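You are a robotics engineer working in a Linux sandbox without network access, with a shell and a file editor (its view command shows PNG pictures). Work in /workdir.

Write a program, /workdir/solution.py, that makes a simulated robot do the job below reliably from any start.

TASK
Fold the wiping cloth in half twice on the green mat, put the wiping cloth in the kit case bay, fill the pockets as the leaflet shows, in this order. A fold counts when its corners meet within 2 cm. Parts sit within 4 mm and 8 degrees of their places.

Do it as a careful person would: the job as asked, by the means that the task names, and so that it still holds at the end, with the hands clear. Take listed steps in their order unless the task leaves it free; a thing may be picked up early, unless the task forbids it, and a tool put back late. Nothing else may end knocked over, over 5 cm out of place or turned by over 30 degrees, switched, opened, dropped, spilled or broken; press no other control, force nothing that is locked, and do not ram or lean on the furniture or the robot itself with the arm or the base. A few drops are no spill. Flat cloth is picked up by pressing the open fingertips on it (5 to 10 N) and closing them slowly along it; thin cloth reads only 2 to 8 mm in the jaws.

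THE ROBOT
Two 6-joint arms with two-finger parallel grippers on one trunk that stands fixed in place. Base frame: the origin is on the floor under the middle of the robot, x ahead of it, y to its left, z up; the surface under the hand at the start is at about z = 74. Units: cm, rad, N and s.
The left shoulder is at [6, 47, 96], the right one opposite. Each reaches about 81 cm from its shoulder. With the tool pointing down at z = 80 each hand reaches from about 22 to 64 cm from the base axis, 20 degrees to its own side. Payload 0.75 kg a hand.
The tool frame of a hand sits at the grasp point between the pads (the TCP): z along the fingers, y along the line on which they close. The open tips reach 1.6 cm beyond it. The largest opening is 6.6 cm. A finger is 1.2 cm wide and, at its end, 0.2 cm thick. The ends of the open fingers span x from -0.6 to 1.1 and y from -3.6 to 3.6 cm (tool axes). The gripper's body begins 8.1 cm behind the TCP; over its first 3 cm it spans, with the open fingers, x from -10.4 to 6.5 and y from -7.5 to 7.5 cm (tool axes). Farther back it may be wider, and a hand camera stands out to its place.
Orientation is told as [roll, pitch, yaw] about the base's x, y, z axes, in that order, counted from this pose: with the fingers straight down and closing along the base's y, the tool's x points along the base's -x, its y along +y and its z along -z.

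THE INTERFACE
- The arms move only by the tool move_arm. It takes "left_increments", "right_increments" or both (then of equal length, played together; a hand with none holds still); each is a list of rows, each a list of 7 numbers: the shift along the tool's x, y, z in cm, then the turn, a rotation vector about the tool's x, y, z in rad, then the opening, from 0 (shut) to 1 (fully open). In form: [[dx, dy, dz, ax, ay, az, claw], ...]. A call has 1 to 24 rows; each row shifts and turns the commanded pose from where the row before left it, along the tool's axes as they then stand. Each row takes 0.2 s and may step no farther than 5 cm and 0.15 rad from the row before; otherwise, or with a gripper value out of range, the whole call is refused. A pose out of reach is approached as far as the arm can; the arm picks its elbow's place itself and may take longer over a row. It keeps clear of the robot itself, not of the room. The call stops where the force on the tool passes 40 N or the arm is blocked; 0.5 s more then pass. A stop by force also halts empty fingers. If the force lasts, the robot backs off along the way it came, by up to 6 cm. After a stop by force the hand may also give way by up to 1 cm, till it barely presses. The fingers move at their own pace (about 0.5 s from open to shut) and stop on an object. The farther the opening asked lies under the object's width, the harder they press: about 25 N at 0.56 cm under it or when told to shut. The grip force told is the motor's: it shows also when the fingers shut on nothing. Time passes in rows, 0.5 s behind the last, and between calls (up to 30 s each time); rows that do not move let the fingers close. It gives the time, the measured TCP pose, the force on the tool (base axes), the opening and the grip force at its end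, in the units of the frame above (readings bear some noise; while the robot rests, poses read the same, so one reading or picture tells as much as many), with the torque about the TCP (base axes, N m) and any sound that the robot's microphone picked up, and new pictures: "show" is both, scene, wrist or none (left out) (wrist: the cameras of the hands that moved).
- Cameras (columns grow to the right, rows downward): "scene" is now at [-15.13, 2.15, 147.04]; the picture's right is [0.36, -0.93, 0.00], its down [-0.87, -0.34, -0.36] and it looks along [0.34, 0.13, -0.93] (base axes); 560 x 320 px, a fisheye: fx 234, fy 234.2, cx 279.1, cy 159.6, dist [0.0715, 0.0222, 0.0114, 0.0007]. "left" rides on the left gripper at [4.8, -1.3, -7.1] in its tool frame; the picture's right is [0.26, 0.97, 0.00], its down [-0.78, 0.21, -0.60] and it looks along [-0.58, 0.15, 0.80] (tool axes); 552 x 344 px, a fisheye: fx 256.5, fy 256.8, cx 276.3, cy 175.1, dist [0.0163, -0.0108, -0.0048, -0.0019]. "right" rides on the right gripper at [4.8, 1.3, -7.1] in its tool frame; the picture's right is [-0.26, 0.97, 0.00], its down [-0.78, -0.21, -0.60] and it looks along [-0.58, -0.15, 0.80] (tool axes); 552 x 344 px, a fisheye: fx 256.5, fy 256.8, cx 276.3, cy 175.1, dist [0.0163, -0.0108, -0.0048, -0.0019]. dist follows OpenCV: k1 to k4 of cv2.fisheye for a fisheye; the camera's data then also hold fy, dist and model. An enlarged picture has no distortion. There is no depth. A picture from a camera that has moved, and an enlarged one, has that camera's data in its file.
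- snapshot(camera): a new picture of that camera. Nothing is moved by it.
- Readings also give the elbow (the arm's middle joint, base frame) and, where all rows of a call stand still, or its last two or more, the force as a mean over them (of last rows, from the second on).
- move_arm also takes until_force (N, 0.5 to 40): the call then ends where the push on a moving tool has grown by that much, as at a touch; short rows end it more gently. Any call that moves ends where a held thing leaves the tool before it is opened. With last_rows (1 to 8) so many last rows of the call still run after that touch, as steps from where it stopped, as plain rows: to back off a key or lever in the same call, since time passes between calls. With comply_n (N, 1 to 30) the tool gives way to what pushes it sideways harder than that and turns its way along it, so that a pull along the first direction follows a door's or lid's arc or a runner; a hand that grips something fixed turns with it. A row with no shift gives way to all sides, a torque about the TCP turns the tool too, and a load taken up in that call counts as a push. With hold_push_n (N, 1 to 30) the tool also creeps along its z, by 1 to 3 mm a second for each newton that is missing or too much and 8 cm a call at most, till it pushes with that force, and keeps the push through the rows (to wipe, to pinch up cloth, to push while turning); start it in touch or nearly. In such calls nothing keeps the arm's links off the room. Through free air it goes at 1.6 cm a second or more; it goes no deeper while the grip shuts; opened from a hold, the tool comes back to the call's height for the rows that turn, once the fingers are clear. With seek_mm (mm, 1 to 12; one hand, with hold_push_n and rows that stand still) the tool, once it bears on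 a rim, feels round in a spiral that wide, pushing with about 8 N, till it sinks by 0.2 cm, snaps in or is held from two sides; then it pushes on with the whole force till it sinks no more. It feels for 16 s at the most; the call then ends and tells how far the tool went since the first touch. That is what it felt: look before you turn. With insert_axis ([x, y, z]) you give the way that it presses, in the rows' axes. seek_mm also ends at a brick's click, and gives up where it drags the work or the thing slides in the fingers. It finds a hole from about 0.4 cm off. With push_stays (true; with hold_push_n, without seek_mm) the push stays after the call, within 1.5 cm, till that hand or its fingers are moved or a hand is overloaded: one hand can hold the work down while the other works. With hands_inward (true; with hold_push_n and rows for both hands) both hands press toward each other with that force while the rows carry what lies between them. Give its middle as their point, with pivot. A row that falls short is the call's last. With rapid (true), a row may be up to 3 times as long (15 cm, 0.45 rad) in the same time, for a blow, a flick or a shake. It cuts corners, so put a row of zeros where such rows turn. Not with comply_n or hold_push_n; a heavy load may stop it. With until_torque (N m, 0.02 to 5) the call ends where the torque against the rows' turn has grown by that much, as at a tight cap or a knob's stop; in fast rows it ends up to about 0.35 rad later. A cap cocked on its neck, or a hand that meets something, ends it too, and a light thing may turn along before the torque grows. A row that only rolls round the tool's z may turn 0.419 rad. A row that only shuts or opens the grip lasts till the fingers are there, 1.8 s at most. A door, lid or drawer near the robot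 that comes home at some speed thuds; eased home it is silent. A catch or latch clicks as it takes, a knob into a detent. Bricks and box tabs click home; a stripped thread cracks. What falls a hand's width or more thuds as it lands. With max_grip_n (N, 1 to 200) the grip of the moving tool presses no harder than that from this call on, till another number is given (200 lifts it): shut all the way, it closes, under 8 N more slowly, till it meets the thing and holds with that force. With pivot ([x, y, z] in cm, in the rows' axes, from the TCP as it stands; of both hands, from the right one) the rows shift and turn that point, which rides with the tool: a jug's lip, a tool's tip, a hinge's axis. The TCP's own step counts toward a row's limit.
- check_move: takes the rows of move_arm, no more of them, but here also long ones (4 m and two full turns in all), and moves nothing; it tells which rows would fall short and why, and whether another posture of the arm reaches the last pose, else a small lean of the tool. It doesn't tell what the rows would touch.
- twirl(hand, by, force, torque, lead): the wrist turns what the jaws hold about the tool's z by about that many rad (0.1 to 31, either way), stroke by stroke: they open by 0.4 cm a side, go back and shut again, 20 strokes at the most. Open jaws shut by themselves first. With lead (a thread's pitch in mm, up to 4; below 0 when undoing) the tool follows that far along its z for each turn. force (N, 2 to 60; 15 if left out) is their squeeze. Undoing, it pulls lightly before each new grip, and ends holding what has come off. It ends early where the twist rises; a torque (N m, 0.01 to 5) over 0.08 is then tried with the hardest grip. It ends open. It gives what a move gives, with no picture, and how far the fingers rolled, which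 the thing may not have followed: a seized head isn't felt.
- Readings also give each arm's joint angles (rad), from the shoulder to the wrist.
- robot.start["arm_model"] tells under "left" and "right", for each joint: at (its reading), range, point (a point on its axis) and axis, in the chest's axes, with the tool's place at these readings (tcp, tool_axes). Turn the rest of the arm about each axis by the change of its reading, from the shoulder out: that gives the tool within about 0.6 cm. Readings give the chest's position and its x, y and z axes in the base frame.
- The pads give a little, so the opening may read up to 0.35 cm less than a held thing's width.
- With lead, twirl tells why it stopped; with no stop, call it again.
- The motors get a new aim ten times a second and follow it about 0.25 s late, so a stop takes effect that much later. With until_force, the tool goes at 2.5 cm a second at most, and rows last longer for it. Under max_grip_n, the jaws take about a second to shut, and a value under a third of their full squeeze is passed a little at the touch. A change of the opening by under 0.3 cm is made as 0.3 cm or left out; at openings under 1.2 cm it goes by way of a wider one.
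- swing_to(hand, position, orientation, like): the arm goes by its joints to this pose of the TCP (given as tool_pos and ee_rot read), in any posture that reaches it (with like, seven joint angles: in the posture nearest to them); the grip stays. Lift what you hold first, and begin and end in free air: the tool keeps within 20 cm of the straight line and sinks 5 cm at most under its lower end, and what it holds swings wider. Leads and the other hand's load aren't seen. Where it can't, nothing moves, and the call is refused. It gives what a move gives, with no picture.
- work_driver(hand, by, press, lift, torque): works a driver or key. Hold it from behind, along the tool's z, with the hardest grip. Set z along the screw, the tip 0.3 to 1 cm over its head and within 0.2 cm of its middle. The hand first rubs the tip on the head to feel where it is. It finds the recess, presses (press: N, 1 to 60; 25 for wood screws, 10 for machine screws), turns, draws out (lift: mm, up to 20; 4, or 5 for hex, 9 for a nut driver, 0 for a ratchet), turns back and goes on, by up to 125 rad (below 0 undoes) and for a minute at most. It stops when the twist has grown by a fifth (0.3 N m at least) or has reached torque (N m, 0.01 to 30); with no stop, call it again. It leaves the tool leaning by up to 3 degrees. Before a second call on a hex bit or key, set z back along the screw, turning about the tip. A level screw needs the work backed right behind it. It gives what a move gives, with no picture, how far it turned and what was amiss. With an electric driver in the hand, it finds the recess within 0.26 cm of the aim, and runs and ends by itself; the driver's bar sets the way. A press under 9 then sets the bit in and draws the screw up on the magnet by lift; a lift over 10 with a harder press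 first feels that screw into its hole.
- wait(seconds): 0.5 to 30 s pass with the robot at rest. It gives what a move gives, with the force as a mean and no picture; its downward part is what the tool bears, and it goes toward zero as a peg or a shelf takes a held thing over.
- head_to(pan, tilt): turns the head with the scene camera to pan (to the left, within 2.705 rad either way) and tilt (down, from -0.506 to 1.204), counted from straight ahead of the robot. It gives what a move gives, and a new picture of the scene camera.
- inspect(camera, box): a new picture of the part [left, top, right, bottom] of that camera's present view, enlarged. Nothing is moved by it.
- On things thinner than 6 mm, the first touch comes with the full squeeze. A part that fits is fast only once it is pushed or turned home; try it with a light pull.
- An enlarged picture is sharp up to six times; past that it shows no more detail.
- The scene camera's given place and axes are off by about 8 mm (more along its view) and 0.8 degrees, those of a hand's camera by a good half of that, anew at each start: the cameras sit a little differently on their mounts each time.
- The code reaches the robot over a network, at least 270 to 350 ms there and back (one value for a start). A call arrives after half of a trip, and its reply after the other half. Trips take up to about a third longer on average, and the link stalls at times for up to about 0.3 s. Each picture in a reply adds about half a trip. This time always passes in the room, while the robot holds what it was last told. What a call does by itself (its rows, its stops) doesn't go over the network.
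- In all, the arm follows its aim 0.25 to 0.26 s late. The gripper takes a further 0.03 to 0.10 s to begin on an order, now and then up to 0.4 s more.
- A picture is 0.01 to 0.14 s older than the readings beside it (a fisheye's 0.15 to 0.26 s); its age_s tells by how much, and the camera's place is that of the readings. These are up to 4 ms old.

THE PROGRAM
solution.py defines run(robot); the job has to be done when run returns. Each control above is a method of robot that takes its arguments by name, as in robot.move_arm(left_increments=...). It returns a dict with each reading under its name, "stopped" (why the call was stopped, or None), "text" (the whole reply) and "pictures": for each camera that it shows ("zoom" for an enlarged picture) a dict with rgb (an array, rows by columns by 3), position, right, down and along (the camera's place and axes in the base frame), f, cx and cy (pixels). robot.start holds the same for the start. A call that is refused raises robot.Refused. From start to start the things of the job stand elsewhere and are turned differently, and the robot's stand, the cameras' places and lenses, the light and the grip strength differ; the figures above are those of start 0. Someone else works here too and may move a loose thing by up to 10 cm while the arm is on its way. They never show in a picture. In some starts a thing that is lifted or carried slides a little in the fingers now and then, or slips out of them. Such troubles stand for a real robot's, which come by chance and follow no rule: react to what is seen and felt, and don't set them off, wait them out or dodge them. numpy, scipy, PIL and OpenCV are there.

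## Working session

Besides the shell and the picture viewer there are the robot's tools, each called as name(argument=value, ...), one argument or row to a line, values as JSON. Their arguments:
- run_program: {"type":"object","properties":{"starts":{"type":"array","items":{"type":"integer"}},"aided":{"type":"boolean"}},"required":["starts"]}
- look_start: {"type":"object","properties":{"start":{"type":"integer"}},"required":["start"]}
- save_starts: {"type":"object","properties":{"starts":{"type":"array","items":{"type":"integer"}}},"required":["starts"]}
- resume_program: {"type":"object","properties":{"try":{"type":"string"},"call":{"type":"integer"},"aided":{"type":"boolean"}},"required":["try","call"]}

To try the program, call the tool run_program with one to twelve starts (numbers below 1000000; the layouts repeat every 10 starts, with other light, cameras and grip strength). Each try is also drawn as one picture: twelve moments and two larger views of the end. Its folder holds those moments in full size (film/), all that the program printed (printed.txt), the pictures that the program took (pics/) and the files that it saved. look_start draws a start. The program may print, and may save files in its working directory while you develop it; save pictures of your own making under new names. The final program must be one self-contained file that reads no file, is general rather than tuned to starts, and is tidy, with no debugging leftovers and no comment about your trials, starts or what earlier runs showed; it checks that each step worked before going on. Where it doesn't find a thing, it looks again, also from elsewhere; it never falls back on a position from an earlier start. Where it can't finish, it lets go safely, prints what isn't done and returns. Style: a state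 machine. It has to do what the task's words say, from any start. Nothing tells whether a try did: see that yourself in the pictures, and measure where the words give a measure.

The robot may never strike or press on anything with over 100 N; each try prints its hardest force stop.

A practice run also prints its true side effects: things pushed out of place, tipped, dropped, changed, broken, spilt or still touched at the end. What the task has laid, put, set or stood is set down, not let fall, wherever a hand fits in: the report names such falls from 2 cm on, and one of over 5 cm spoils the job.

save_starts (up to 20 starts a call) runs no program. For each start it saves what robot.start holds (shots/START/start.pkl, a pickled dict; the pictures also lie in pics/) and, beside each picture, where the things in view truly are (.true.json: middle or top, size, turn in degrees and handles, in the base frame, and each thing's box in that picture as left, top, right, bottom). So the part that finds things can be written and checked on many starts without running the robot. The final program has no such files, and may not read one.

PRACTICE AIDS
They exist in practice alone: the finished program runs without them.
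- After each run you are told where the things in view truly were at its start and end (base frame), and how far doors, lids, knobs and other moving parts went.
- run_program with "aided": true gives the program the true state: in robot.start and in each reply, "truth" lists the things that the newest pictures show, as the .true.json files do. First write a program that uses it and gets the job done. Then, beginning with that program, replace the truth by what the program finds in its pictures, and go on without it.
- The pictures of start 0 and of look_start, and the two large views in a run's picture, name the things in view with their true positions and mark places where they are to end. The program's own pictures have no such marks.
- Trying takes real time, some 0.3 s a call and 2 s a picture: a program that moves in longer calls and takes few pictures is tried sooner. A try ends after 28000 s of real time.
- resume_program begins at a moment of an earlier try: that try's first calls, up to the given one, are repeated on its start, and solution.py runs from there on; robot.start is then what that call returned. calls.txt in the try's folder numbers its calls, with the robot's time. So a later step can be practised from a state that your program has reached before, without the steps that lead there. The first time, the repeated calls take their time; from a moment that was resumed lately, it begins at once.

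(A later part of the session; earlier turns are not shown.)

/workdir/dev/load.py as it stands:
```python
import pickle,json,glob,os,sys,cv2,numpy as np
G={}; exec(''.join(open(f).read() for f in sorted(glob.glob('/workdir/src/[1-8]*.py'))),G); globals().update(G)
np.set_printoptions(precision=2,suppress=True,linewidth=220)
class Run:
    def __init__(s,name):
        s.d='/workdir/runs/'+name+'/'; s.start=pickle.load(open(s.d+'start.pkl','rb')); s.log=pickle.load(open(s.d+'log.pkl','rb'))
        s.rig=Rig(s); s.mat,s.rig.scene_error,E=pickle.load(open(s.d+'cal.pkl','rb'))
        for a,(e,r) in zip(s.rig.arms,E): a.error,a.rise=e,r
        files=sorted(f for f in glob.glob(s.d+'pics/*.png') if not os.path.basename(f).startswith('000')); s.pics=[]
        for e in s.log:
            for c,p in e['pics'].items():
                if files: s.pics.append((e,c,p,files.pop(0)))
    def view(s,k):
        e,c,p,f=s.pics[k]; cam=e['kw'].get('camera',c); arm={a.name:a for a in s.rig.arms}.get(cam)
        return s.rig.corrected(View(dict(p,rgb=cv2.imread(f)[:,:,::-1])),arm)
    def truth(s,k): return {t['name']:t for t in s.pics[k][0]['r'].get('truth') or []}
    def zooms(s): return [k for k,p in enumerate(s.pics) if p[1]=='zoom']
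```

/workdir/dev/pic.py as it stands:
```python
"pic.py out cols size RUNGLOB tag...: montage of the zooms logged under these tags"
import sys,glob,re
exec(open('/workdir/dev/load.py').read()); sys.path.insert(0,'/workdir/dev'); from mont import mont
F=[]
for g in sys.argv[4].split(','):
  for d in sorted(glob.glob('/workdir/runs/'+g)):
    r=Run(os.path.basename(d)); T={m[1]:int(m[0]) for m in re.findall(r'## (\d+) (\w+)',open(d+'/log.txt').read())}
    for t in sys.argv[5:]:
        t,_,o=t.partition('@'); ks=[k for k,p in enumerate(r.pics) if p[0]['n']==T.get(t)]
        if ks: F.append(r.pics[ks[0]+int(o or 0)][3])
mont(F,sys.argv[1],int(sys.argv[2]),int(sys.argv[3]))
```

run_program(
  starts=[1,12,23,30,45,56,67,78,89,92,106,113],
  aided=true,
)

```text
start 1: the program ran to its end; ended at 53 s after 30 calls; force stops 0; side effects: kit cloth is still touched; picture: runs/035_start1/film.png
truly, at the start (base frame, cm): wiping cloth middle [48.6, -0.1, 74.1], its own corners [[30.6, 15.3, 74.1], [33.2, -16.9, 74.1], [65.5, -14.9, 74.1], [62.9, 17.3, 74.1]], 100% lying open; green mat top [48.5, 0.0, 74.0], turned -90.0 degrees; kit case bay top [41.4, -34.6, 74.4], turned -110.0 degrees; kit case middle [46.9, -36.6, 76.0], turned -110.0 degrees; air duster can middle [58.2, 45.7, 78.8], turned 67.0 degrees; swab tube middle [27.6, 26.1, 78.2], turned 11.0 degrees; solvent bottle middle [38.5, 38.1, 78.2], turned -166.0 degrees; grease stick middle [49.1, 36.4, 77.7], turned -159.0 degrees; wipes box middle [48.0, 29.0, 76.9], turned 17.0 degrees; ferrule cleaner middle [68.4, 27.1, 78.0], turned -70.0 degrees; eye loupe middle [55.3, 38.1, 76.5], turned -148.0 degrees; dust cap pot middle [63.0, 27.1, 76.5], turned -57.0 degrees
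truly, at the end (base frame, cm): wiping cloth middle [48.3, 1.9, 74.6], its own corners [[32.8, 17.1, 74.1], [34.5, -15.2, 74.1], [66.2, -10.6, 74.1], [57.3, 20.4, 74.1]], 93% lying open; green mat top [48.5, 0.0, 74.0], turned -90.0 degrees; kit case bay top [41.4, -34.6, 74.4], turned -110.0 degrees; kit case middle [46.9, -36.6, 76.0], turned -110.0 degrees; air duster can middle [58.2, 45.7, 78.8], turned 67.0 degrees; swab tube middle [27.6, 26.1, 78.2], turned 11.0 degrees; solvent bottle middle [38.5, 38.1, 78.2], turned -166.0 degrees; grease stick middle [49.1, 36.4, 77.7], turned -159.0 degrees; wipes box middle [48.0, 29.0, 76.9], turned 17.0 degrees; ferrule cleaner middle [68.4, 27.1, 78.0], turned -70.0 degrees; eye loupe middle [55.3, 38.1, 76.5], turned -148.0 degrees; dust cap pot middle [63.0, 27.1, 76.5], turned -57.0 degrees; leaflet middle [80.2, -20.1, 87.3], turned -96.0 degrees; black coax plug middle [42.7, -56.6, 74.7], turned 86.0 degrees

start 12: the program ran to its end; ended at 180 s after 90 calls; force stops 0; side effects: none; picture: runs/035_start12/film.png
truly, at the start (base frame, cm): wiping cloth middle [46.5, 2.5, 74.1], its own corners [[28.0, 17.2, 74.1], [31.8, -14.9, 74.1], [63.9, -11.6, 74.1], [60.1, 20.4, 74.1]], 100% lying open; green mat top [48.5, 0.0, 74.0], turned -90.0 degrees; kit case bay top [45.9, -32.7, 74.4], turned -87.0 degrees; kit case middle [51.8, -32.4, 76.0], turned -87.0 degrees; air duster can middle [33.8, 42.9, 78.8], turned 108.0 degrees; swab tube middle [44.9, 26.8, 78.2], turned 20.0 degrees; solvent bottle middle [50.8, 31.5, 78.2], turned 27.0 degrees; grease stick middle [67.6, 42.3, 77.7], turned 81.0 degrees; wipes box middle [47.7, 41.4, 76.9], turned -134.0 degrees; ferrule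 cleaner middle [68.7, 27.5, 78.0], turned 110.0 degrees; eye loupe middle [54.2, 44.1, 76.5], turned -32.0 degrees; dust cap pot middle [31.1, 31.9, 76.5], turned -146.0 degrees
truly, at the end (base frame, cm): wiping cloth middle [41.6, 8.4, 75.0], its own corners [[49.0, 21.8, 74.1], [43.4, 8.3, 74.4], [42.0, -6.9, 74.1], [50.4, -0.9, 74.1]], 39% lying open; green mat top [48.5, 0.0, 74.0], turned -90.0 degrees; kit case bay top [45.9, -32.7, 74.4], turned -87.0 degrees; kit case middle [51.8, -32.4, 76.0], turned -87.0 degrees; air duster can middle [33.8, 42.9, 78.8], turned 108.0 degrees; swab tube middle [44.9, 26.8, 78.2], turned 20.0 degrees; solvent bottle middle [50.8, 31.5, 78.2], turned 27.0 degrees; grease stick middle [67.6, 42.3, 77.7], turned 81.0 degrees; wipes box middle [47.7, 41.4, 76.9], turned -134.0 degrees; ferrule cleaner middle [68.7, 27.5, 78.0], turned 110.0 degrees; dust cap pot middle [31.1, 31.9, 76.5], turned -146.0 degrees; black coax plug middle [42.7, -56.6, 74.7], turned 86.0 degrees; black coax jumper middle [34.1, -59.0, 74.3]; yellow coax plug middle [50.3, -56.6, 74.7], turned -93.0 degrees; black coax plug middle [42.7, -61.4, 74.7], turned 85.0 degrees; yellow coax plug middle [50.3, -61.4, 74.7], turned -91.0 degrees

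start 23: the program ran to its end; ended at 53 s after 30 calls; force stops 0; side effects: kit cloth is still touched; picture: runs/035_start23/film.png
truly, at the start (base frame, cm): wiping cloth middle [39.8, 6.1, 74.1], its own corners [[24.3, 23.9, 74.1], [22.4, -8.4, 74.1], [54.5, -10.9, 74.1], [56.5, 21.3, 74.1]], 100% lying open; green mat top [43.5, 5.0, 74.0], turned -90.0 degrees; kit case bay top [40.2, -36.2, 74.4], turned -89.0 degrees; kit case middle [46.1, -36.2, 76.0], turned -89.0 degrees; air duster can middle [51.9, 37.9, 78.8], turned -20.0 degrees; swab tube middle [30.0, 34.2, 78.2], turned 108.0 degrees; solvent bottle middle [65.4, 30.3, 78.2], turned 106.0 degrees; grease stick middle [59.5, 32.1, 77.7], turned -95.0 degrees; wipes box middle [35.9, 50.6, 76.9], turned -119.0 degrees; ferrule cleaner middle [23.8, 36.1, 78.0], turned 35.0 degrees; eye loupe middle [42.4, 40.3, 76.5], turned 45.0 degrees; dust cap pot middle [68.0, 43.3, 76.5], turned 7.0 degrees
truly, at the end (base frame, cm): wiping cloth middle [39.8, 7.8, 74.6], its own corners [[26.3, 24.8, 74.1], [24.0, -7.5, 74.1], [56.0, -6.8, 74.1], [51.0, 25.2, 74.1]], 93% lying open; green mat top [43.5, 5.0, 74.0], turned -90.0 degrees; kit case bay top [40.2, -36.2, 74.4], turned -89.0 degrees; kit case middle [46.1, -36.2, 76.0], turned -89.0 degrees; air duster can middle [51.9, 37.9, 78.8], turned -20.0 degrees; swab tube middle [30.0, 34.2, 78.2], turned 108.0 degrees; solvent bottle middle [65.4, 30.3, 78.2], turned 106.0 degrees; grease stick middle [59.5, 32.1, 77.7], turned -95.0 degrees; wipes box middle [35.9, 50.6, 76.9], turned -119.0 degrees; ferrule cleaner middle [23.8, 36.1, 78.0], turned 35.0 degrees; eye loupe middle [42.4, 40.3, 76.5], turned 45.0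 degrees; dust cap pot middle [68.0, 43.3, 76.5], turned 7.0 degrees; leaflet middle [75.2, -14.9, 87.3], turned -94.0 degrees

start 30: the program ran to its end; ended at 179 s after 90 calls; force stops 0; side effects: none; picture: runs/035_start30/film.png
truly, at the start (base frame, cm): wiping cloth middle [48.6, 9.9, 74.1], its own corners [[30.6, 25.3, 74.1], [33.3, -6.9, 74.1], [65.5, -4.9, 74.1], [62.9, 27.3, 74.1]], 100% lying open; green mat top [48.5, 10.0, 74.0], turned -90.0 degrees; kit case bay top [52.5, -25.8, 74.4], turned 86.0 degrees; kit case middle [46.6, -25.3, 76.0], turned 86.0 degrees; air duster can middle [72.6, 31.2, 78.8], turned -16.0 degrees; swab tube middle [32.3, 37.9, 78.2], turned -21.0 degrees; solvent bottle middle [58.7, 54.7, 78.2], turned -72.0 degrees; grease stick middle [49.1, 57.6, 77.7], turned 135.0 degrees; wipes box middle [37.7, 56.0, 76.9], turned -66.0 degrees; ferrule cleaner middle [59.5, 42.1, 78.0], turned 2.0 degrees; eye loupe middle [31.7, 58.3, 76.5], turned 137.0 degrees; dust cap pot middle [51.2, 33.6, 76.5], turned 147.0 degrees
truly, at the end (base frame, cm): wiping cloth middle [42.1, 15.3, 75.2], its own corners [[54.7, 24.1, 74.1], [43.2, 18.0, 74.1], [42.5, -0.9, 74.2], [49.4, 5.6, 74.1]], 39% lying open; green mat top [48.5, 10.0, 74.0], turned -90.0 degrees; kit case bay top [52.5, -25.8, 74.4], turned 86.0 degrees; kit case middle [46.6, -25.3, 76.0], turned 86.0 degrees; air duster can middle [72.6, 31.2, 78.8], turned -16.0 degrees; swab tube middle [32.3, 37.9, 78.2], turned -21.0 degrees; solvent bottle middle [58.7, 54.7, 78.2], turned -72.0 degrees; grease stick middle [49.1, 57.6, 77.7], turned 135.0 degrees; wipes box middle [37.7, 56.0, 76.9], turned -66.0 degrees; ferrule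 cleaner middle [59.5, 42.1, 78.0], turned 2.0 degrees; eye loupe middle [31.7, 58.3, 76.5], turned 137.0 degrees; dust cap pot middle [51.2, 33.6, 76.5], turned 147.0 degrees; black coax plug middle [42.7, -46.6, 74.7], turned 86.0 degrees; black coax jumper middle [34.1, -49.0, 74.3]; black coax plug middle [42.7, -51.4, 74.7], turned 85.0 degrees; yellow coax plug middle [50.3, -46.6, 74.7], turned -93.0 degrees

start 45: the program ran to its end; ended at 179 s after 90 calls; force stops 0; side effects: none; picture: runs/035_start45/film.png
truly, at the start (base frame, cm): wiping cloth middle [51.0, 3.8, 74.1], its own corners [[34.1, 20.3, 74.1], [34.7, -12.0, 74.1], [67.0, -12.1, 74.1], [66.5, 20.2, 74.1]], 100% lying open; green mat top [48.5, 0.0, 74.0], turned -90.0 degrees; kit case bay top [45.5, -30.7, 74.4], turned -175.0 degrees; kit case middle [46.0, -36.6, 76.0], turned -175.0 degrees; air duster can middle [63.5, 35.5, 78.8], turned 47.0 degrees; swab tube middle [46.2, 27.2, 78.2], turned -122.0 degrees; solvent bottle middle [68.9, 28.1, 78.2], turned 156.0 degrees; grease stick middle [70.5, 36.6, 77.7], turned -84.0 degrees; wipes box middle [50.7, 36.4, 76.9], turned 174.0 degrees; ferrule cleaner middle [32.8, 40.3, 78.0], turned -67.0 degrees; eye loupe middle [73.7, 21.3, 76.5], turned -116.0 degrees; dust cap pot middle [35.2, 29.7, 76.5], turned 148.0 degrees
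truly, at the end (base frame, cm): wiping cloth middle [40.3, 7.6, 75.0], its own corners [[54.2, 9.4, 74.1], [42.7, 11.4, 74.5], [42.0, -5.0, 74.1], [47.8, -1.9, 74.1]], 36% lying open; green mat top [48.5, 0.0, 74.0], turned -90.0 degrees; kit case bay top [45.5, -30.7, 74.4], turned -175.0 degrees; kit case middle [46.0, -36.6, 76.0], turned -175.0 degrees; air duster can middle [63.5, 35.5, 78.8], turned 47.0 degrees; swab tube middle [46.2, 27.2, 78.2], turned -122.0 degrees; solvent bottle middle [68.9, 28.1, 78.2], turned 156.0 degrees; grease stick middle [70.5, 36.6, 77.7], turned -84.0 degrees; wipes box middle [50.7, 36.4, 76.9], turned 174.0 degrees; ferrule cleaner middle [32.8, 40.3, 78.0], turned -67.0 degrees; eye loupe middle [73.7, 21.3, 76.5], turned -116.0 degrees; dust cap pot middle [35.2, 29.7, 76.5], turned 148.0 degrees; black coax plug middle [42.7, -56.6, 74.7], turned 86.0 degrees; black coax jumper middle [34.1, -59.0, 74.3]; yellow coax plug middle [50.3, -56.6, 74.7], turned -93.0 degrees; black coax plug middle [42.7, -61.4, 74.7], turned 85.0 degrees

start 56: the program ran to its end; ended at 175 s after 90 calls; force stops 0; side effects: none; picture: runs/035_start56/film.png
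truly, at the start (base frame, cm): wiping cloth middle [43.2, 8.7, 74.1], its own corners [[24.7, 23.4, 74.1], [28.5, -8.7, 74.1], [60.6, -5.4, 74.1], [56.8, 26.6, 74.1]], 100% lying open; green mat top [43.5, 5.0, 74.0], turned -90.0 degrees; kit case bay top [38.0, -32.7, 74.4], turned -91.0 degrees; kit case middle [43.9, -32.8, 76.0], turned -91.0 degrees; air duster can middle [29.5, 54.3, 78.8], turned -9.0 degrees; swab tube middle [46.1, 38.1, 78.2], turned -157.0 degrees; solvent bottle middle [63.3, 42.7, 78.2], turned -18.0 degrees; grease stick middle [50.5, 29.3, 77.7], turned -138.0 degrees; wipes box middle [54.1, 36.0, 76.9], turned -44.0 degrees; ferrule cleaner middle [27.6, 43.0, 78.0], turned -79.0 degrees; eye loupe middle [36.3, 33.0, 76.5], turned 168.0 degrees; dust cap pot middle [27.9, 32.9, 76.5], turned 120.0 degrees; leaflet middle [72.6, -17.7, 87.3], turned -90.0 degrees
truly, at the end (base frame, cm): wiping cloth middle [40.9, 9.1, 74.9], its own corners [[53.4, 10.1, 74.1], [46.7, 16.1, 74.1], [41.2, -6.0, 74.1], [46.8, -3.6, 74.1]], 39% lying open; green mat top [43.5, 5.0, 74.0], turned -90.0 degrees; kit case bay top [38.0, -32.7, 74.4], turned -91.0 degrees; kit case middle [43.9, -32.8, 76.0], turned -91.0 degrees; air duster can middle [29.5, 54.3, 78.8], turned -9.0 degrees; swab tube middle [46.1, 38.1, 78.2], turned -157.0 degrees; solvent bottle middle [63.3, 42.7, 78.2], turned -18.0 degrees; grease stick middle [50.5, 29.3, 77.7], turned -138.0 degrees; wipes box middle [54.1, 36.0, 76.9], turned -44.0 degrees; ferrule cleaner middle [27.6, 43.0, 78.0], turned -79.0 degrees; eye loupe middle [36.3, 33.0, 76.5], turned 168.0 degrees; dust cap pot middle [27.9, 32.9, 76.5], turned 120.0 degrees; black coax plug middle [37.7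, -51.6, 74.7], turned 86.0 degrees; yellow coax plug middle [45.3, -51.6, 74.7], turned -93.0 degrees; black coax jumper middle [29.1, -54.0, 74.3]; black coax plug middle [37.7, -56.4, 74.7], turned 85.0 degrees

start 67: the program ran to its end; ended at 183 s after 90 calls; force stops 0; side effects: none; picture: runs/035_start67/film.png
truly, at the start (base frame, cm): wiping cloth middle [43.6, 4.9, 74.1], its own corners [[25.6, 20.3, 74.1], [28.3, -11.9, 74.1], [60.5, -9.9, 74.1], [57.9, 22.3, 74.1]], 100% lying open; green mat top [43.5, 5.0, 74.0], turned -90.0 degrees; kit case bay top [32.6, -28.9, 74.4], turned -83.0 degrees; kit case middle [38.4, -28.1, 76.0], turned -83.0 degrees; air duster can middle [67.7, 31.7, 78.8], turned 178.0 degrees; swab tube middle [55.0, 39.2, 78.2], turned 94.0 degrees; solvent bottle middle [62.0, 41.6, 78.2], turned -97.0 degrees; grease stick middle [45.6, 43.5, 77.7], turned -135.0 degrees; wipes box middle [23.9, 32.2, 76.9], turned 119.0 degrees; ferrule cleaner middle [22.7, 38.9, 78.0], turned 66.0 degrees; eye loupe middle [36.2, 40.8, 76.5], turned 111.0 degrees; dust cap pot middle [40.4, 29.4, 76.5], turned 153.0 degrees
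truly, at the end (base frame, cm): wiping cloth middle [40.5, 13.2, 75.1], its own corners [[54.9, 21.0, 74.1], [37.7, 15.7, 74.1], [41.2, -2.5, 74.2], [47.2, 2.1, 74.1]], 40% lying open; green mat top [43.5, 5.0, 74.0], turned -90.0 degrees; kit case bay top [32.6, -28.9, 74.4], turned -83.0 degrees; kit case middle [38.4, -28.1, 76.0], turned -83.0 degrees; air duster can middle [67.7, 31.7, 78.8], turned 178.0 degrees; swab tube middle [55.0, 39.2, 78.2], turned 94.0 degrees; solvent bottle middle [62.0, 41.6, 78.2], turned -97.0 degrees; grease stick middle [45.6, 43.5, 77.7], turned -135.0 degrees; wipes box middle [23.9, 32.2, 76.9], turned 119.0 degrees; ferrule cleaner middle [22.7, 38.9, 78.0], turned 66.0 degrees; eye loupe middle [36.2, 40.8, 76.5], turned 111.0 degrees; dust cap pot middle [40.4, 29.4, 76.5], turned 153.0 degrees; black coax plug middle [37.7, -51.6, 74.7], turned 86.0 degrees; yellow coax plug middle [45.3, -51.6, 74.7], turned -93.0 degrees; black coax jumper middle [29.1, -54.0, 74.3]; black coax plug middle [37.7, -56.4, 74.7], turned 85.0 degrees

start 78: the program ran to its end; ended at 185 s after 90 calls; force stops 0; side effects: none; picture: runs/035_start78/film.png
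truly, at the start (base frame, cm): wiping cloth middle [48.6, -0.1, 74.1], its own corners [[30.6, 15.3, 74.1], [33.2, -16.9, 74.1], [65.5, -14.9, 74.1], [62.9, 17.3, 74.1]], 100% lying open; green mat top [48.5, 0.0, 74.0], turned -90.0 degrees; kit case bay top [41.8, -32.9, 74.4], turned -96.0 degrees; kit case middle [47.6, -33.5, 76.0], turned -96.0 degrees; air duster can middle [44.8, 29.6, 78.8], turned 157.0 degrees; swab tube middle [57.2, 37.9, 78.2], turned 38.0 degrees; solvent bottle middle [71.9, 23.8, 78.2], turned -29.0 degrees; grease stick middle [65.0, 27.0, 77.7], turned -102.0 degrees; wipes box middle [45.1, 46.9, 76.9], turned 16.0 degrees; ferrule cleaner middle [29.2, 33.0, 78.0], turned -178.0 degrees; eye loupe middle [36.5, 38.9, 76.5], turned -155.0 degrees; dust cap pot middle [30.0, 27.2, 76.5], turned 41.0 degrees
truly, at the end (base frame, cm): wiping cloth middle [38.9, 4.6, 75.0], its own corners [[48.5, -2.8, 74.1], [41.0, -5.2, 74.3], [41.1, -4.5, 74.1], [48.8, -1.5, 74.3]], 29% lying open; green mat top [48.5, 0.0, 74.0], turned -90.0 degrees; kit case bay top [41.8, -32.9, 74.4], turned -96.0 degrees; kit case middle [47.6, -33.5, 76.0], turned -96.0 degrees; air duster can middle [44.8, 29.6, 78.8], turned 157.0 degrees; swab tube middle [57.2, 37.9, 78.2], turned 38.0 degrees; solvent bottle middle [71.9, 23.8, 78.2], turned -29.0 degrees; grease stick middle [65.0, 27.0, 77.7], turned -102.0 degrees; wipes box middle [45.1, 46.9, 76.9], turned 16.0 degrees; ferrule cleaner middle [29.2, 33.0, 78.0], turned -178.0 degrees; eye loupe middle [36.5, 38.9, 76.5], turned -155.0 degrees; dust cap pot middle [30.0, 27.2, 76.5], turned 41.0 degrees; black coax plug middle [42.7, -56.6, 74.7], turned 86.0 degrees; black coax jumper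 middle [34.1, -59.0, 74.3]; yellow coax plug middle [50.3, -56.6, 74.7], turned -93.0 degrees; black coax plug middle [42.7, -61.4, 74.7], turned 85.0 degrees

start 89: the program ran to its end; ended at 175 s after 90 calls; force stops 0; side effects: none; picture: runs/035_start89/film.png
truly, at the start (base frame, cm): wiping cloth middle [44.6, -0.9, 74.1], its own corners [[30.2, 17.8, 74.1], [26.3, -14.3, 74.1], [58.3, -18.8, 74.1], [62.2, 13.3, 74.1]], 100% lying open; green mat top [48.5, 0.0, 74.0], turned -90.0 degrees; kit case bay top [42.6, -38.0, 74.4], turned -76.0 degrees; kit case middle [48.4, -36.5, 76.0], turned -76.0 degrees; air duster can middle [40.0, 27.9, 78.8], turned 179.0 degrees; swab tube middle [34.0, 39.7, 78.2], turned -139.0 degrees; solvent bottle middle [31.2, 33.3, 78.2], turned 16.0 degrees; grease stick middle [50.8, 37.9, 77.7], turned -91.0 degrees; wipes box middle [58.6, 46.1, 76.9], turned -178.0 degrees; ferrule cleaner middle [54.2, 30.2, 78.0], turned -49.0 degrees; eye loupe middle [75.5, 21.2, 76.5], turned -29.0 degrees; dust cap pot middle [40.5, 35.8, 76.5], turned -48.0 degrees
truly, at the end (base frame, cm): wiping cloth middle [39.4, 4.9, 74.8], its own corners [[49.5, -0.6, 74.1], [46.2, -3.1, 74.3], [45.5, -4.6, 74.1], [47.9, -1.0, 74.3]], 29% lying open; green mat top [48.5, 0.0, 74.0], turned -90.0 degrees; kit case bay top [42.6, -38.0, 74.4], turned -76.0 degrees; kit case middle [48.4, -36.5, 76.0], turned -76.0 degrees; air duster can middle [40.0, 27.9, 78.8], turned 179.0 degrees; swab tube middle [34.0, 39.7, 78.2], turned -139.0 degrees; solvent bottle middle [31.2, 33.3, 78.2], turned 16.0 degrees; grease stick middle [50.8, 37.9, 77.7], turned -91.0 degrees; wipes box middle [58.6, 46.1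, 76.9], turned -178.0 degrees; ferrule cleaner middle [54.2, 30.2, 78.0], turned -49.0 degrees; eye loupe middle [75.5, 21.2, 76.5], turned -29.0 degrees; dust cap pot middle [40.5, 35.8, 76.5], turned -48.0 degrees; black coax plug middle [42.7, -56.6, 74.7], turned 86.0 degrees; black coax jumper middle [34.1, -59.0, 74.3]; yellow coax plug middle [50.3, -56.6, 74.7], turned -93.0 degrees; black coax plug middle [42.7, -61.4, 74.7], turned 85.0 degrees

start 92: the program ran to its end; ended at 181 s after 90 calls; force stops 0; side effects: none; picture: runs/035_start92/film.png
truly, at the start (base frame, cm): wiping cloth middle [46.5, 2.5, 74.1], its own corners [[28.0, 17.2, 74.1], [31.8, -14.9, 74.1], [63.9, -11.7, 74.1], [60.1, 20.4, 74.1]], 100% lying open; green mat top [48.5, 0.0, 74.0], turned -90.0 degrees; kit case bay top [45.9, -32.8, 74.4], turned -87.0 degrees; kit case middle [51.8, -32.4, 76.0], turned -87.0 degrees; air duster can middle [33.8, 42.9, 78.8], turned 108.0 degrees; swab tube middle [44.9, 26.8, 78.2], turned 20.0 degrees; solvent bottle middle [50.8, 31.5, 78.2], turned 27.0 degrees; grease stick middle [67.7, 42.3, 77.7], turned 81.0 degrees; wipes box middle [47.7, 41.3, 76.9], turned -134.0 degrees; ferrule cleaner middle [68.7, 27.5, 78.0], turned 110.0 degrees; eye loupe middle [54.2, 44.1, 76.5], turned -32.0 degrees; dust cap pot middle [31.2, 31.9, 76.5], turned -146.0 degrees
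truly, at the end (base frame, cm): wiping cloth middle [40.0, 5.6, 75.1], its own corners [[50.2, -0.1, 74.1], [47.1, -1.4, 74.1], [44.3, -5.0, 74.2], [48.4, 0.1, 74.3]], 30% lying open; green mat top [48.5, 0.0, 74.0], turned -90.0 degrees; kit case bay top [45.9, -32.8, 74.4], turned -87.0 degrees; kit case middle [51.8, -32.4, 76.0], turned -87.0 degrees; air duster can middle [33.8, 42.9, 78.8], turned 108.0 degrees; swab tube middle [44.9, 26.8, 78.2], turned 20.0 degrees; solvent bottle middle [50.8, 31.5, 78.2], turned 27.0 degrees; grease stick middle [67.7, 42.3, 77.7], turned 81.0 degrees; wipes box middle [47.7, 41.3, 76.9], turned -134.0 degrees; ferrule cleaner middle [68.7, 27.5, 78.0], turned 110.0 degrees; dust cap pot middle [31.2, 31.9, 76.5], turned -146.0 degrees; black coax plug middle [42.7, -56.6, 74.7], turned 86.0 degrees; black coax jumper middle [34.1, -59.0, 74.3]; yellow coax plug middle [50.3, -56.6, 74.7], turned -93.0 degrees; black coax plug middle [42.7, -61.4, 74.7], turned 85.0 degrees; yellow coax plug middle [50.3, -61.4, 74.7], turned -91.0 degrees

start 106: the program ran to its end; ended at 178 s after 90 calls; force stops 0; side effects: none; picture: runs/035_start106/film.png
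truly, at the start (base frame, cm): wiping cloth middle [43.2, 8.7, 74.1], its own corners [[24.7, 23.4, 74.1], [28.5, -8.7, 74.1], [60.6, -5.5, 74.1], [56.8, 26.6, 74.1]], 100% lying open; green mat top [43.5, 5.0, 74.0], turned -90.0 degrees; kit case bay top [38.0, -32.7, 74.4], turned -91.0 degrees; kit case middle [43.9, -32.9, 76.0], turned -91.0 degrees; air duster can middle [29.5, 54.3, 78.8], turned -9.0 degrees; swab tube middle [46.2, 38.1, 78.2], turned -157.0 degrees; solvent bottle middle [63.3, 42.7, 78.2], turned -18.0 degrees; grease stick middle [50.5, 29.3, 77.7], turned -138.0 degrees; wipes box middle [54.2, 36.0, 76.9], turned -44.0 degrees; ferrule cleaner middle [27.6, 42.9, 78.0], turned -79.0 degrees; eye loupe middle [36.3, 33.0, 76.5], turned 168.0 degrees; dust cap pot middle [27.9, 32.9, 76.5], turned 120.0 degrees
truly, at the end (base frame, cm): wiping cloth middle [40.4, 9.4, 75.0], its own corners [[43.9, 14.8, 74.1], [40.9, 13.9, 74.1], [43.0, -5.4, 74.3], [44.7, 0.6, 74.1]], 36% lying open; green mat top [43.5, 5.0, 74.0], turned -90.0 degrees; kit case bay top [38.0, -32.7, 74.4], turned -91.0 degrees; kit case middle [43.9, -32.9, 76.0], turned -91.0 degrees; air duster can middle [29.5, 54.3, 78.8], turned -9.0 degrees; swab tube middle [46.2, 38.1, 78.2], turned -157.0 degrees; solvent bottle middle [63.3, 42.7, 78.2], turned -18.0 degrees; grease stick middle [50.5, 29.3, 77.7], turned -138.0 degrees; wipes box middle [54.2, 36.0, 76.9], turned -44.0 degrees; ferrule cleaner middle [27.6, 42.9, 78.0], turned -79.0 degrees; eye loupe middle [36.3, 33.0, 76.5], turned 168.0 degrees; dust cap pot middle [27.9, 32.9, 76.5], turned 120.0 degrees; black coax plug middle [37.7, -51.6, 74.7], turned 86.0 degrees; yellow coax plug middle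 [45.3, -51.6, 74.7], turned -93.0 degrees; black coax jumper middle [29.1, -54.0, 74.3]; black coax plug middle [37.7, -56.4, 74.7], turned 85.0 degrees

start 113: the program ran to its end; ended at 181 s after 90 calls; force stops 0; side effects: none; picture: runs/035_start113/film.png
truly, at the start (base frame, cm): wiping cloth middle [39.8, 6.1, 74.1], its own corners [[24.3, 23.9, 74.1], [22.4, -8.4, 74.1], [54.5, -10.9, 74.1], [56.5, 21.3, 74.1]], 100% lying open; green mat top [43.5, 5.0, 74.0], turned -90.0 degrees; kit case bay top [40.2, -36.2, 74.4], turned -89.0 degrees; kit case middle [46.1, -36.2, 76.0], turned -89.0 degrees; air duster can middle [51.9, 37.9, 78.8], turned -20.0 degrees; swab tube middle [30.0, 34.2, 78.2], turned 108.0 degrees; solvent bottle middle [65.4, 30.3, 78.2], turned 106.0 degrees; grease stick middle [59.5, 32.1, 77.7], turned -95.0 degrees; wipes box middle [35.9, 50.6, 76.9], turned -119.0 degrees; ferrule cleaner middle [23.8, 36.1, 78.0], turned 35.0 degrees; eye loupe middle [42.4, 40.3, 76.5], turned 45.0 degrees; dust cap pot middle [68.0, 43.3, 76.5], turned 7.0 degrees
truly, at the end (base frame, cm): wiping cloth middle [43.0, 5.8, 75.3], its own corners [[55.6, 9.0, 74.1], [45.5, 8.4, 74.1], [43.5, -8.6, 74.1], [49.5, -0.3, 74.1]], 35% lying open; green mat top [43.5, 5.0, 74.0], turned -90.0 degrees; kit case bay top [40.2, -36.2, 74.4], turned -89.0 degrees; kit case middle [46.1, -36.2, 76.0], turned -89.0 degrees; air duster can middle [51.9, 37.9, 78.8], turned -20.0 degrees; swab tube middle [30.0, 34.2, 78.2], turned 108.0 degrees; solvent bottle middle [65.4, 30.3, 78.2], turned 106.0 degrees; grease stick middle [59.5, 32.1, 77.7], turned -95.0 degrees; wipes box middle [35.9, 50.6, 76.9], turned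 -119.0 degrees; ferrule cleaner middle [23.8, 36.1, 78.0], turned 35.0 degrees; eye loupe middle [42.4, 40.3, 76.5], turned 45.0 degrees; dust cap pot middle [68.0, 43.3, 76.5], turned 7.0 degrees; black coax plug middle [37.7, -51.6, 74.7], turned 86.0 degrees; yellow coax plug middle [45.3, -51.6, 74.7], turned -93.0 degrees; black coax jumper middle [29.1, -54.0, 74.3]; black coax plug middle [37.7, -56.4, 74.7], turned 85.0 degrees
```

```bash
cd /workdir; for k in 12 45 78 89 92 106; do echo == $k; grep -E "^(under|shut|offs|MISS1|tip)|LIFT" runs/035_start$k/log.txt | cut -c1-150; done;  python3 dev/pic.py view/a.png 9 220 '035_start12,035_start45,035_start56,035_start78,035_start89,035_start92,035_start106' down3 under3 shut3 pinched lift2 hang laid out fold2
```

```text
== 12
30 LIFT l [43.11 17.05 80.07] tilt [-1.9  1.7] F [ 2.7 -5.2 -3.3] Tx -0.15 gap 0.23 23.3
30 LIFT r [ 46.31 -11.62  79.45] tilt [-2.6 -1.9] F [-0.7  3.1 -2.5] Tx 0.11 gap 0.27 22.6
MISS1 [ 0.1 -0.8] [ 0.3 -0.7]
MISS1 [-0.9 -0.3] [-0.9 -0.3] len 31.4 31.4 0.04
under [ 2.28 -0.38 74.19]
shut [ 2.84  0.21 74.17] 0.38
offsets [0.06 4.89 0.  ] [ 0.45 -5.41  0.  ]
76 LIFT l [41.69 12.05 79.39] tilt [-2.1 -7.4] F [ 0.1  0.  -3.4] Tx -0.05 gap 0.8 19.3
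76 LIFT r [43.84 -0.97 81.51] tilt [-3.8 55.6] F [0.6 2.1 1.7] Tx 0.14 gap 0.23 22.9
tip [35.06 -0.   75.11]
== 45
30 LIFT l [50.16 18.19 80.07] tilt [-2.5  1.3] F [-3.2 -2.  -1.9] Tx -0.09 gap 0.26 23.4
30 LIFT r [49.63 -9.94 79.31] tilt [-2.5 -1.5] F [ 0.5  2.9 -3.2] Tx 0.14 gap 0.22 22.6
MISS1 [ 0.3 -0.8] [ 0.2 -0.6]
MISS1 [-0.9 -0.3] [-0.7 -0.1] len 31.6 31.4 -0.03
under [ 2.69 -0.34 74.31]
shut [ 3.06  0.27 74.26] 0.35
offsets [0.38 4.39 0.  ] [ 0.37 -5.31  0.  ]
76 LIFT l [42.56 11.76 79.73] tilt [-2.  -7.7] F [ 0.  -0.9 -3.3] Tx -0.06 gap 0.22 23.0
76 LIFT r [42.59 -0.23 80.15] tilt [ 0.4 47.5] F [ 4.4  5.1 -4.1] Tx -0.00 gap 0.26 5.9
tip [34.8   1.07 75.85]
== 78
30 LIFT l [45.81 14.8  79.63] tilt [-2.5  2. ] F [-0.8 -2.8 -4. ] Tx -0.08 gap 0.23 32.7
30 LIFT r [ 48.13 -13.5   79.43] tilt [-3.2 -1.9] F [-0.6  1.6 -2.9] Tx 0.13 gap 0.23 33.0
MISS1 [ 0.  -0.9] [ 0.2 -0.7]
MISS1 [-1.  -0.2] [-0.8 -0.1] len 31.5 31.3 0.02
under [ 2.35 -0.67 74.39]
shut [ 3.06  0.04 74.72] 0.36
offsets [0.07 4.65 0.  ] [ 0.73 -5.2   0.  ]
76 LIFT l [41.91 11.83 79.65] tilt [-1.8 -8. ] F [-0.1 -2.  -2.2] Tx -0.09 gap 0.26 4.9
76 LIFT r [43.93 -0.16 81.43] tilt [-2.5 55.6] F [0.2 4.7 1.4] Tx 0.23 gap 0.31 32.4
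tip [35.58  0.78 76.43]
== 89
30 LIFT l [45.18 13.61 79.46] tilt [-3.   1.5] F [ 1.1 -5.3 -3.7] Tx -0.13 gap 0.22 32.8
30 LIFT r [ 41.74 -14.6   79.99] tilt [-2.6 -1.6] F [ 0.3  5.1 -3.9] Tx 0.10 gap 0.19 32.8
MISS1 [ 0.2 -0.6] [ 0.4 -0.4]
MISS1 [-0.6 -0.2] [-0.6 -0.4] len 31.9 31.9 -0.03
under [ 2.3  -0.71 74.38]
shut [ 2.77 -0.01 74.36] 0.45
offsets [0.11 4.74 0.  ] [ 0.65 -5.8   0.  ]
76 LIFT l [42.57 10.58 79.79] tilt [-2.4 -7.8] F [-0.3 -2.3 -2.8] Tx -0.11 gap 0.26 33.2
76 LIFT r [43.22 -1.96 80.2 ] tilt [ 0.4 47.5] F [ 3.9  6.4 -3.5] Tx 0.03 gap 0.35 6.2
tip [35.2  -1.02 76.02]
== 92
30 LIFT l [42.97 17.22 80.04] tilt [-2.1  1.5] F [-0.6 -2.7 -2.6] Tx -0.08 gap 0.29 2.1
30 LIFT r [ 46.52 -11.12  79.75] tilt [-2.1 -1.5] F [-1.5  2.1 -3.1] Tx 0.11 gap 0.28 3.2
MISS1 [ 0.3 -0.9] [ 0.3 -0.8]
MISS1 [-0.9 -0.3] [-0.9 -0.3] len 31.8 31.8 0.0
under [ 2.26 -0.33 74.32]
shut [ 2.79  0.32 74.31] 0.39
offsets [0.17 4.62 0.  ] [ 0.36 -5.66  0.  ]
76 LIFT l [41.8  12.09 79.96] tilt [-1.8 -8.1] F [ 0.6 -3.7 -3.3] Tx -0.10 gap 0.21 21.6
76 LIFT r [42.72 -0.28 81.55] tilt [-1.9 55.7] F [1.5 4.6 0.6] Tx 0.16 gap 0.24 22.2
tip [34.87  0.54 75.28]
== 106
30 LIFT l [40.   22.78 80.49] tilt [-2.2  1.3] F [ 0.3 -3.8 -3.3] Tx -0.13 gap 0.29 3.3
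30 LIFT r [42.64 -5.68 79.25] tilt [-2.5 -2.3] F [ 1.   5.  -3.1] Tx 0.07 gap 0.26 26.5
MISS1 [ 0.3 -0.8] [ 0.5 -0.7]
MISS1 [-0.8 -0.3] [-0.7 -0.6] len 31.3 31.2 0.02
under [ 2.32 -0.6  74.38]
shut [ 2.96  0.06 74.37] 0.35
offsets [0.3  4.75 0.  ] [ 0.56 -5.47  0.  ]
76 LIFT l [41.82 11.86 79.62] tilt [-1.9 -7.7] F [ 0.2 -1.2 -3.7] Tx -0.10 gap 0.19 25.9
76 LIFT r [43.26 -1.06 79.93] tilt [-2.6 47.3] F [ 3.7  4.7 -4.1] Tx -0.02 gap 0.26 6.1
tip [34.57  0.33 75.79]
```

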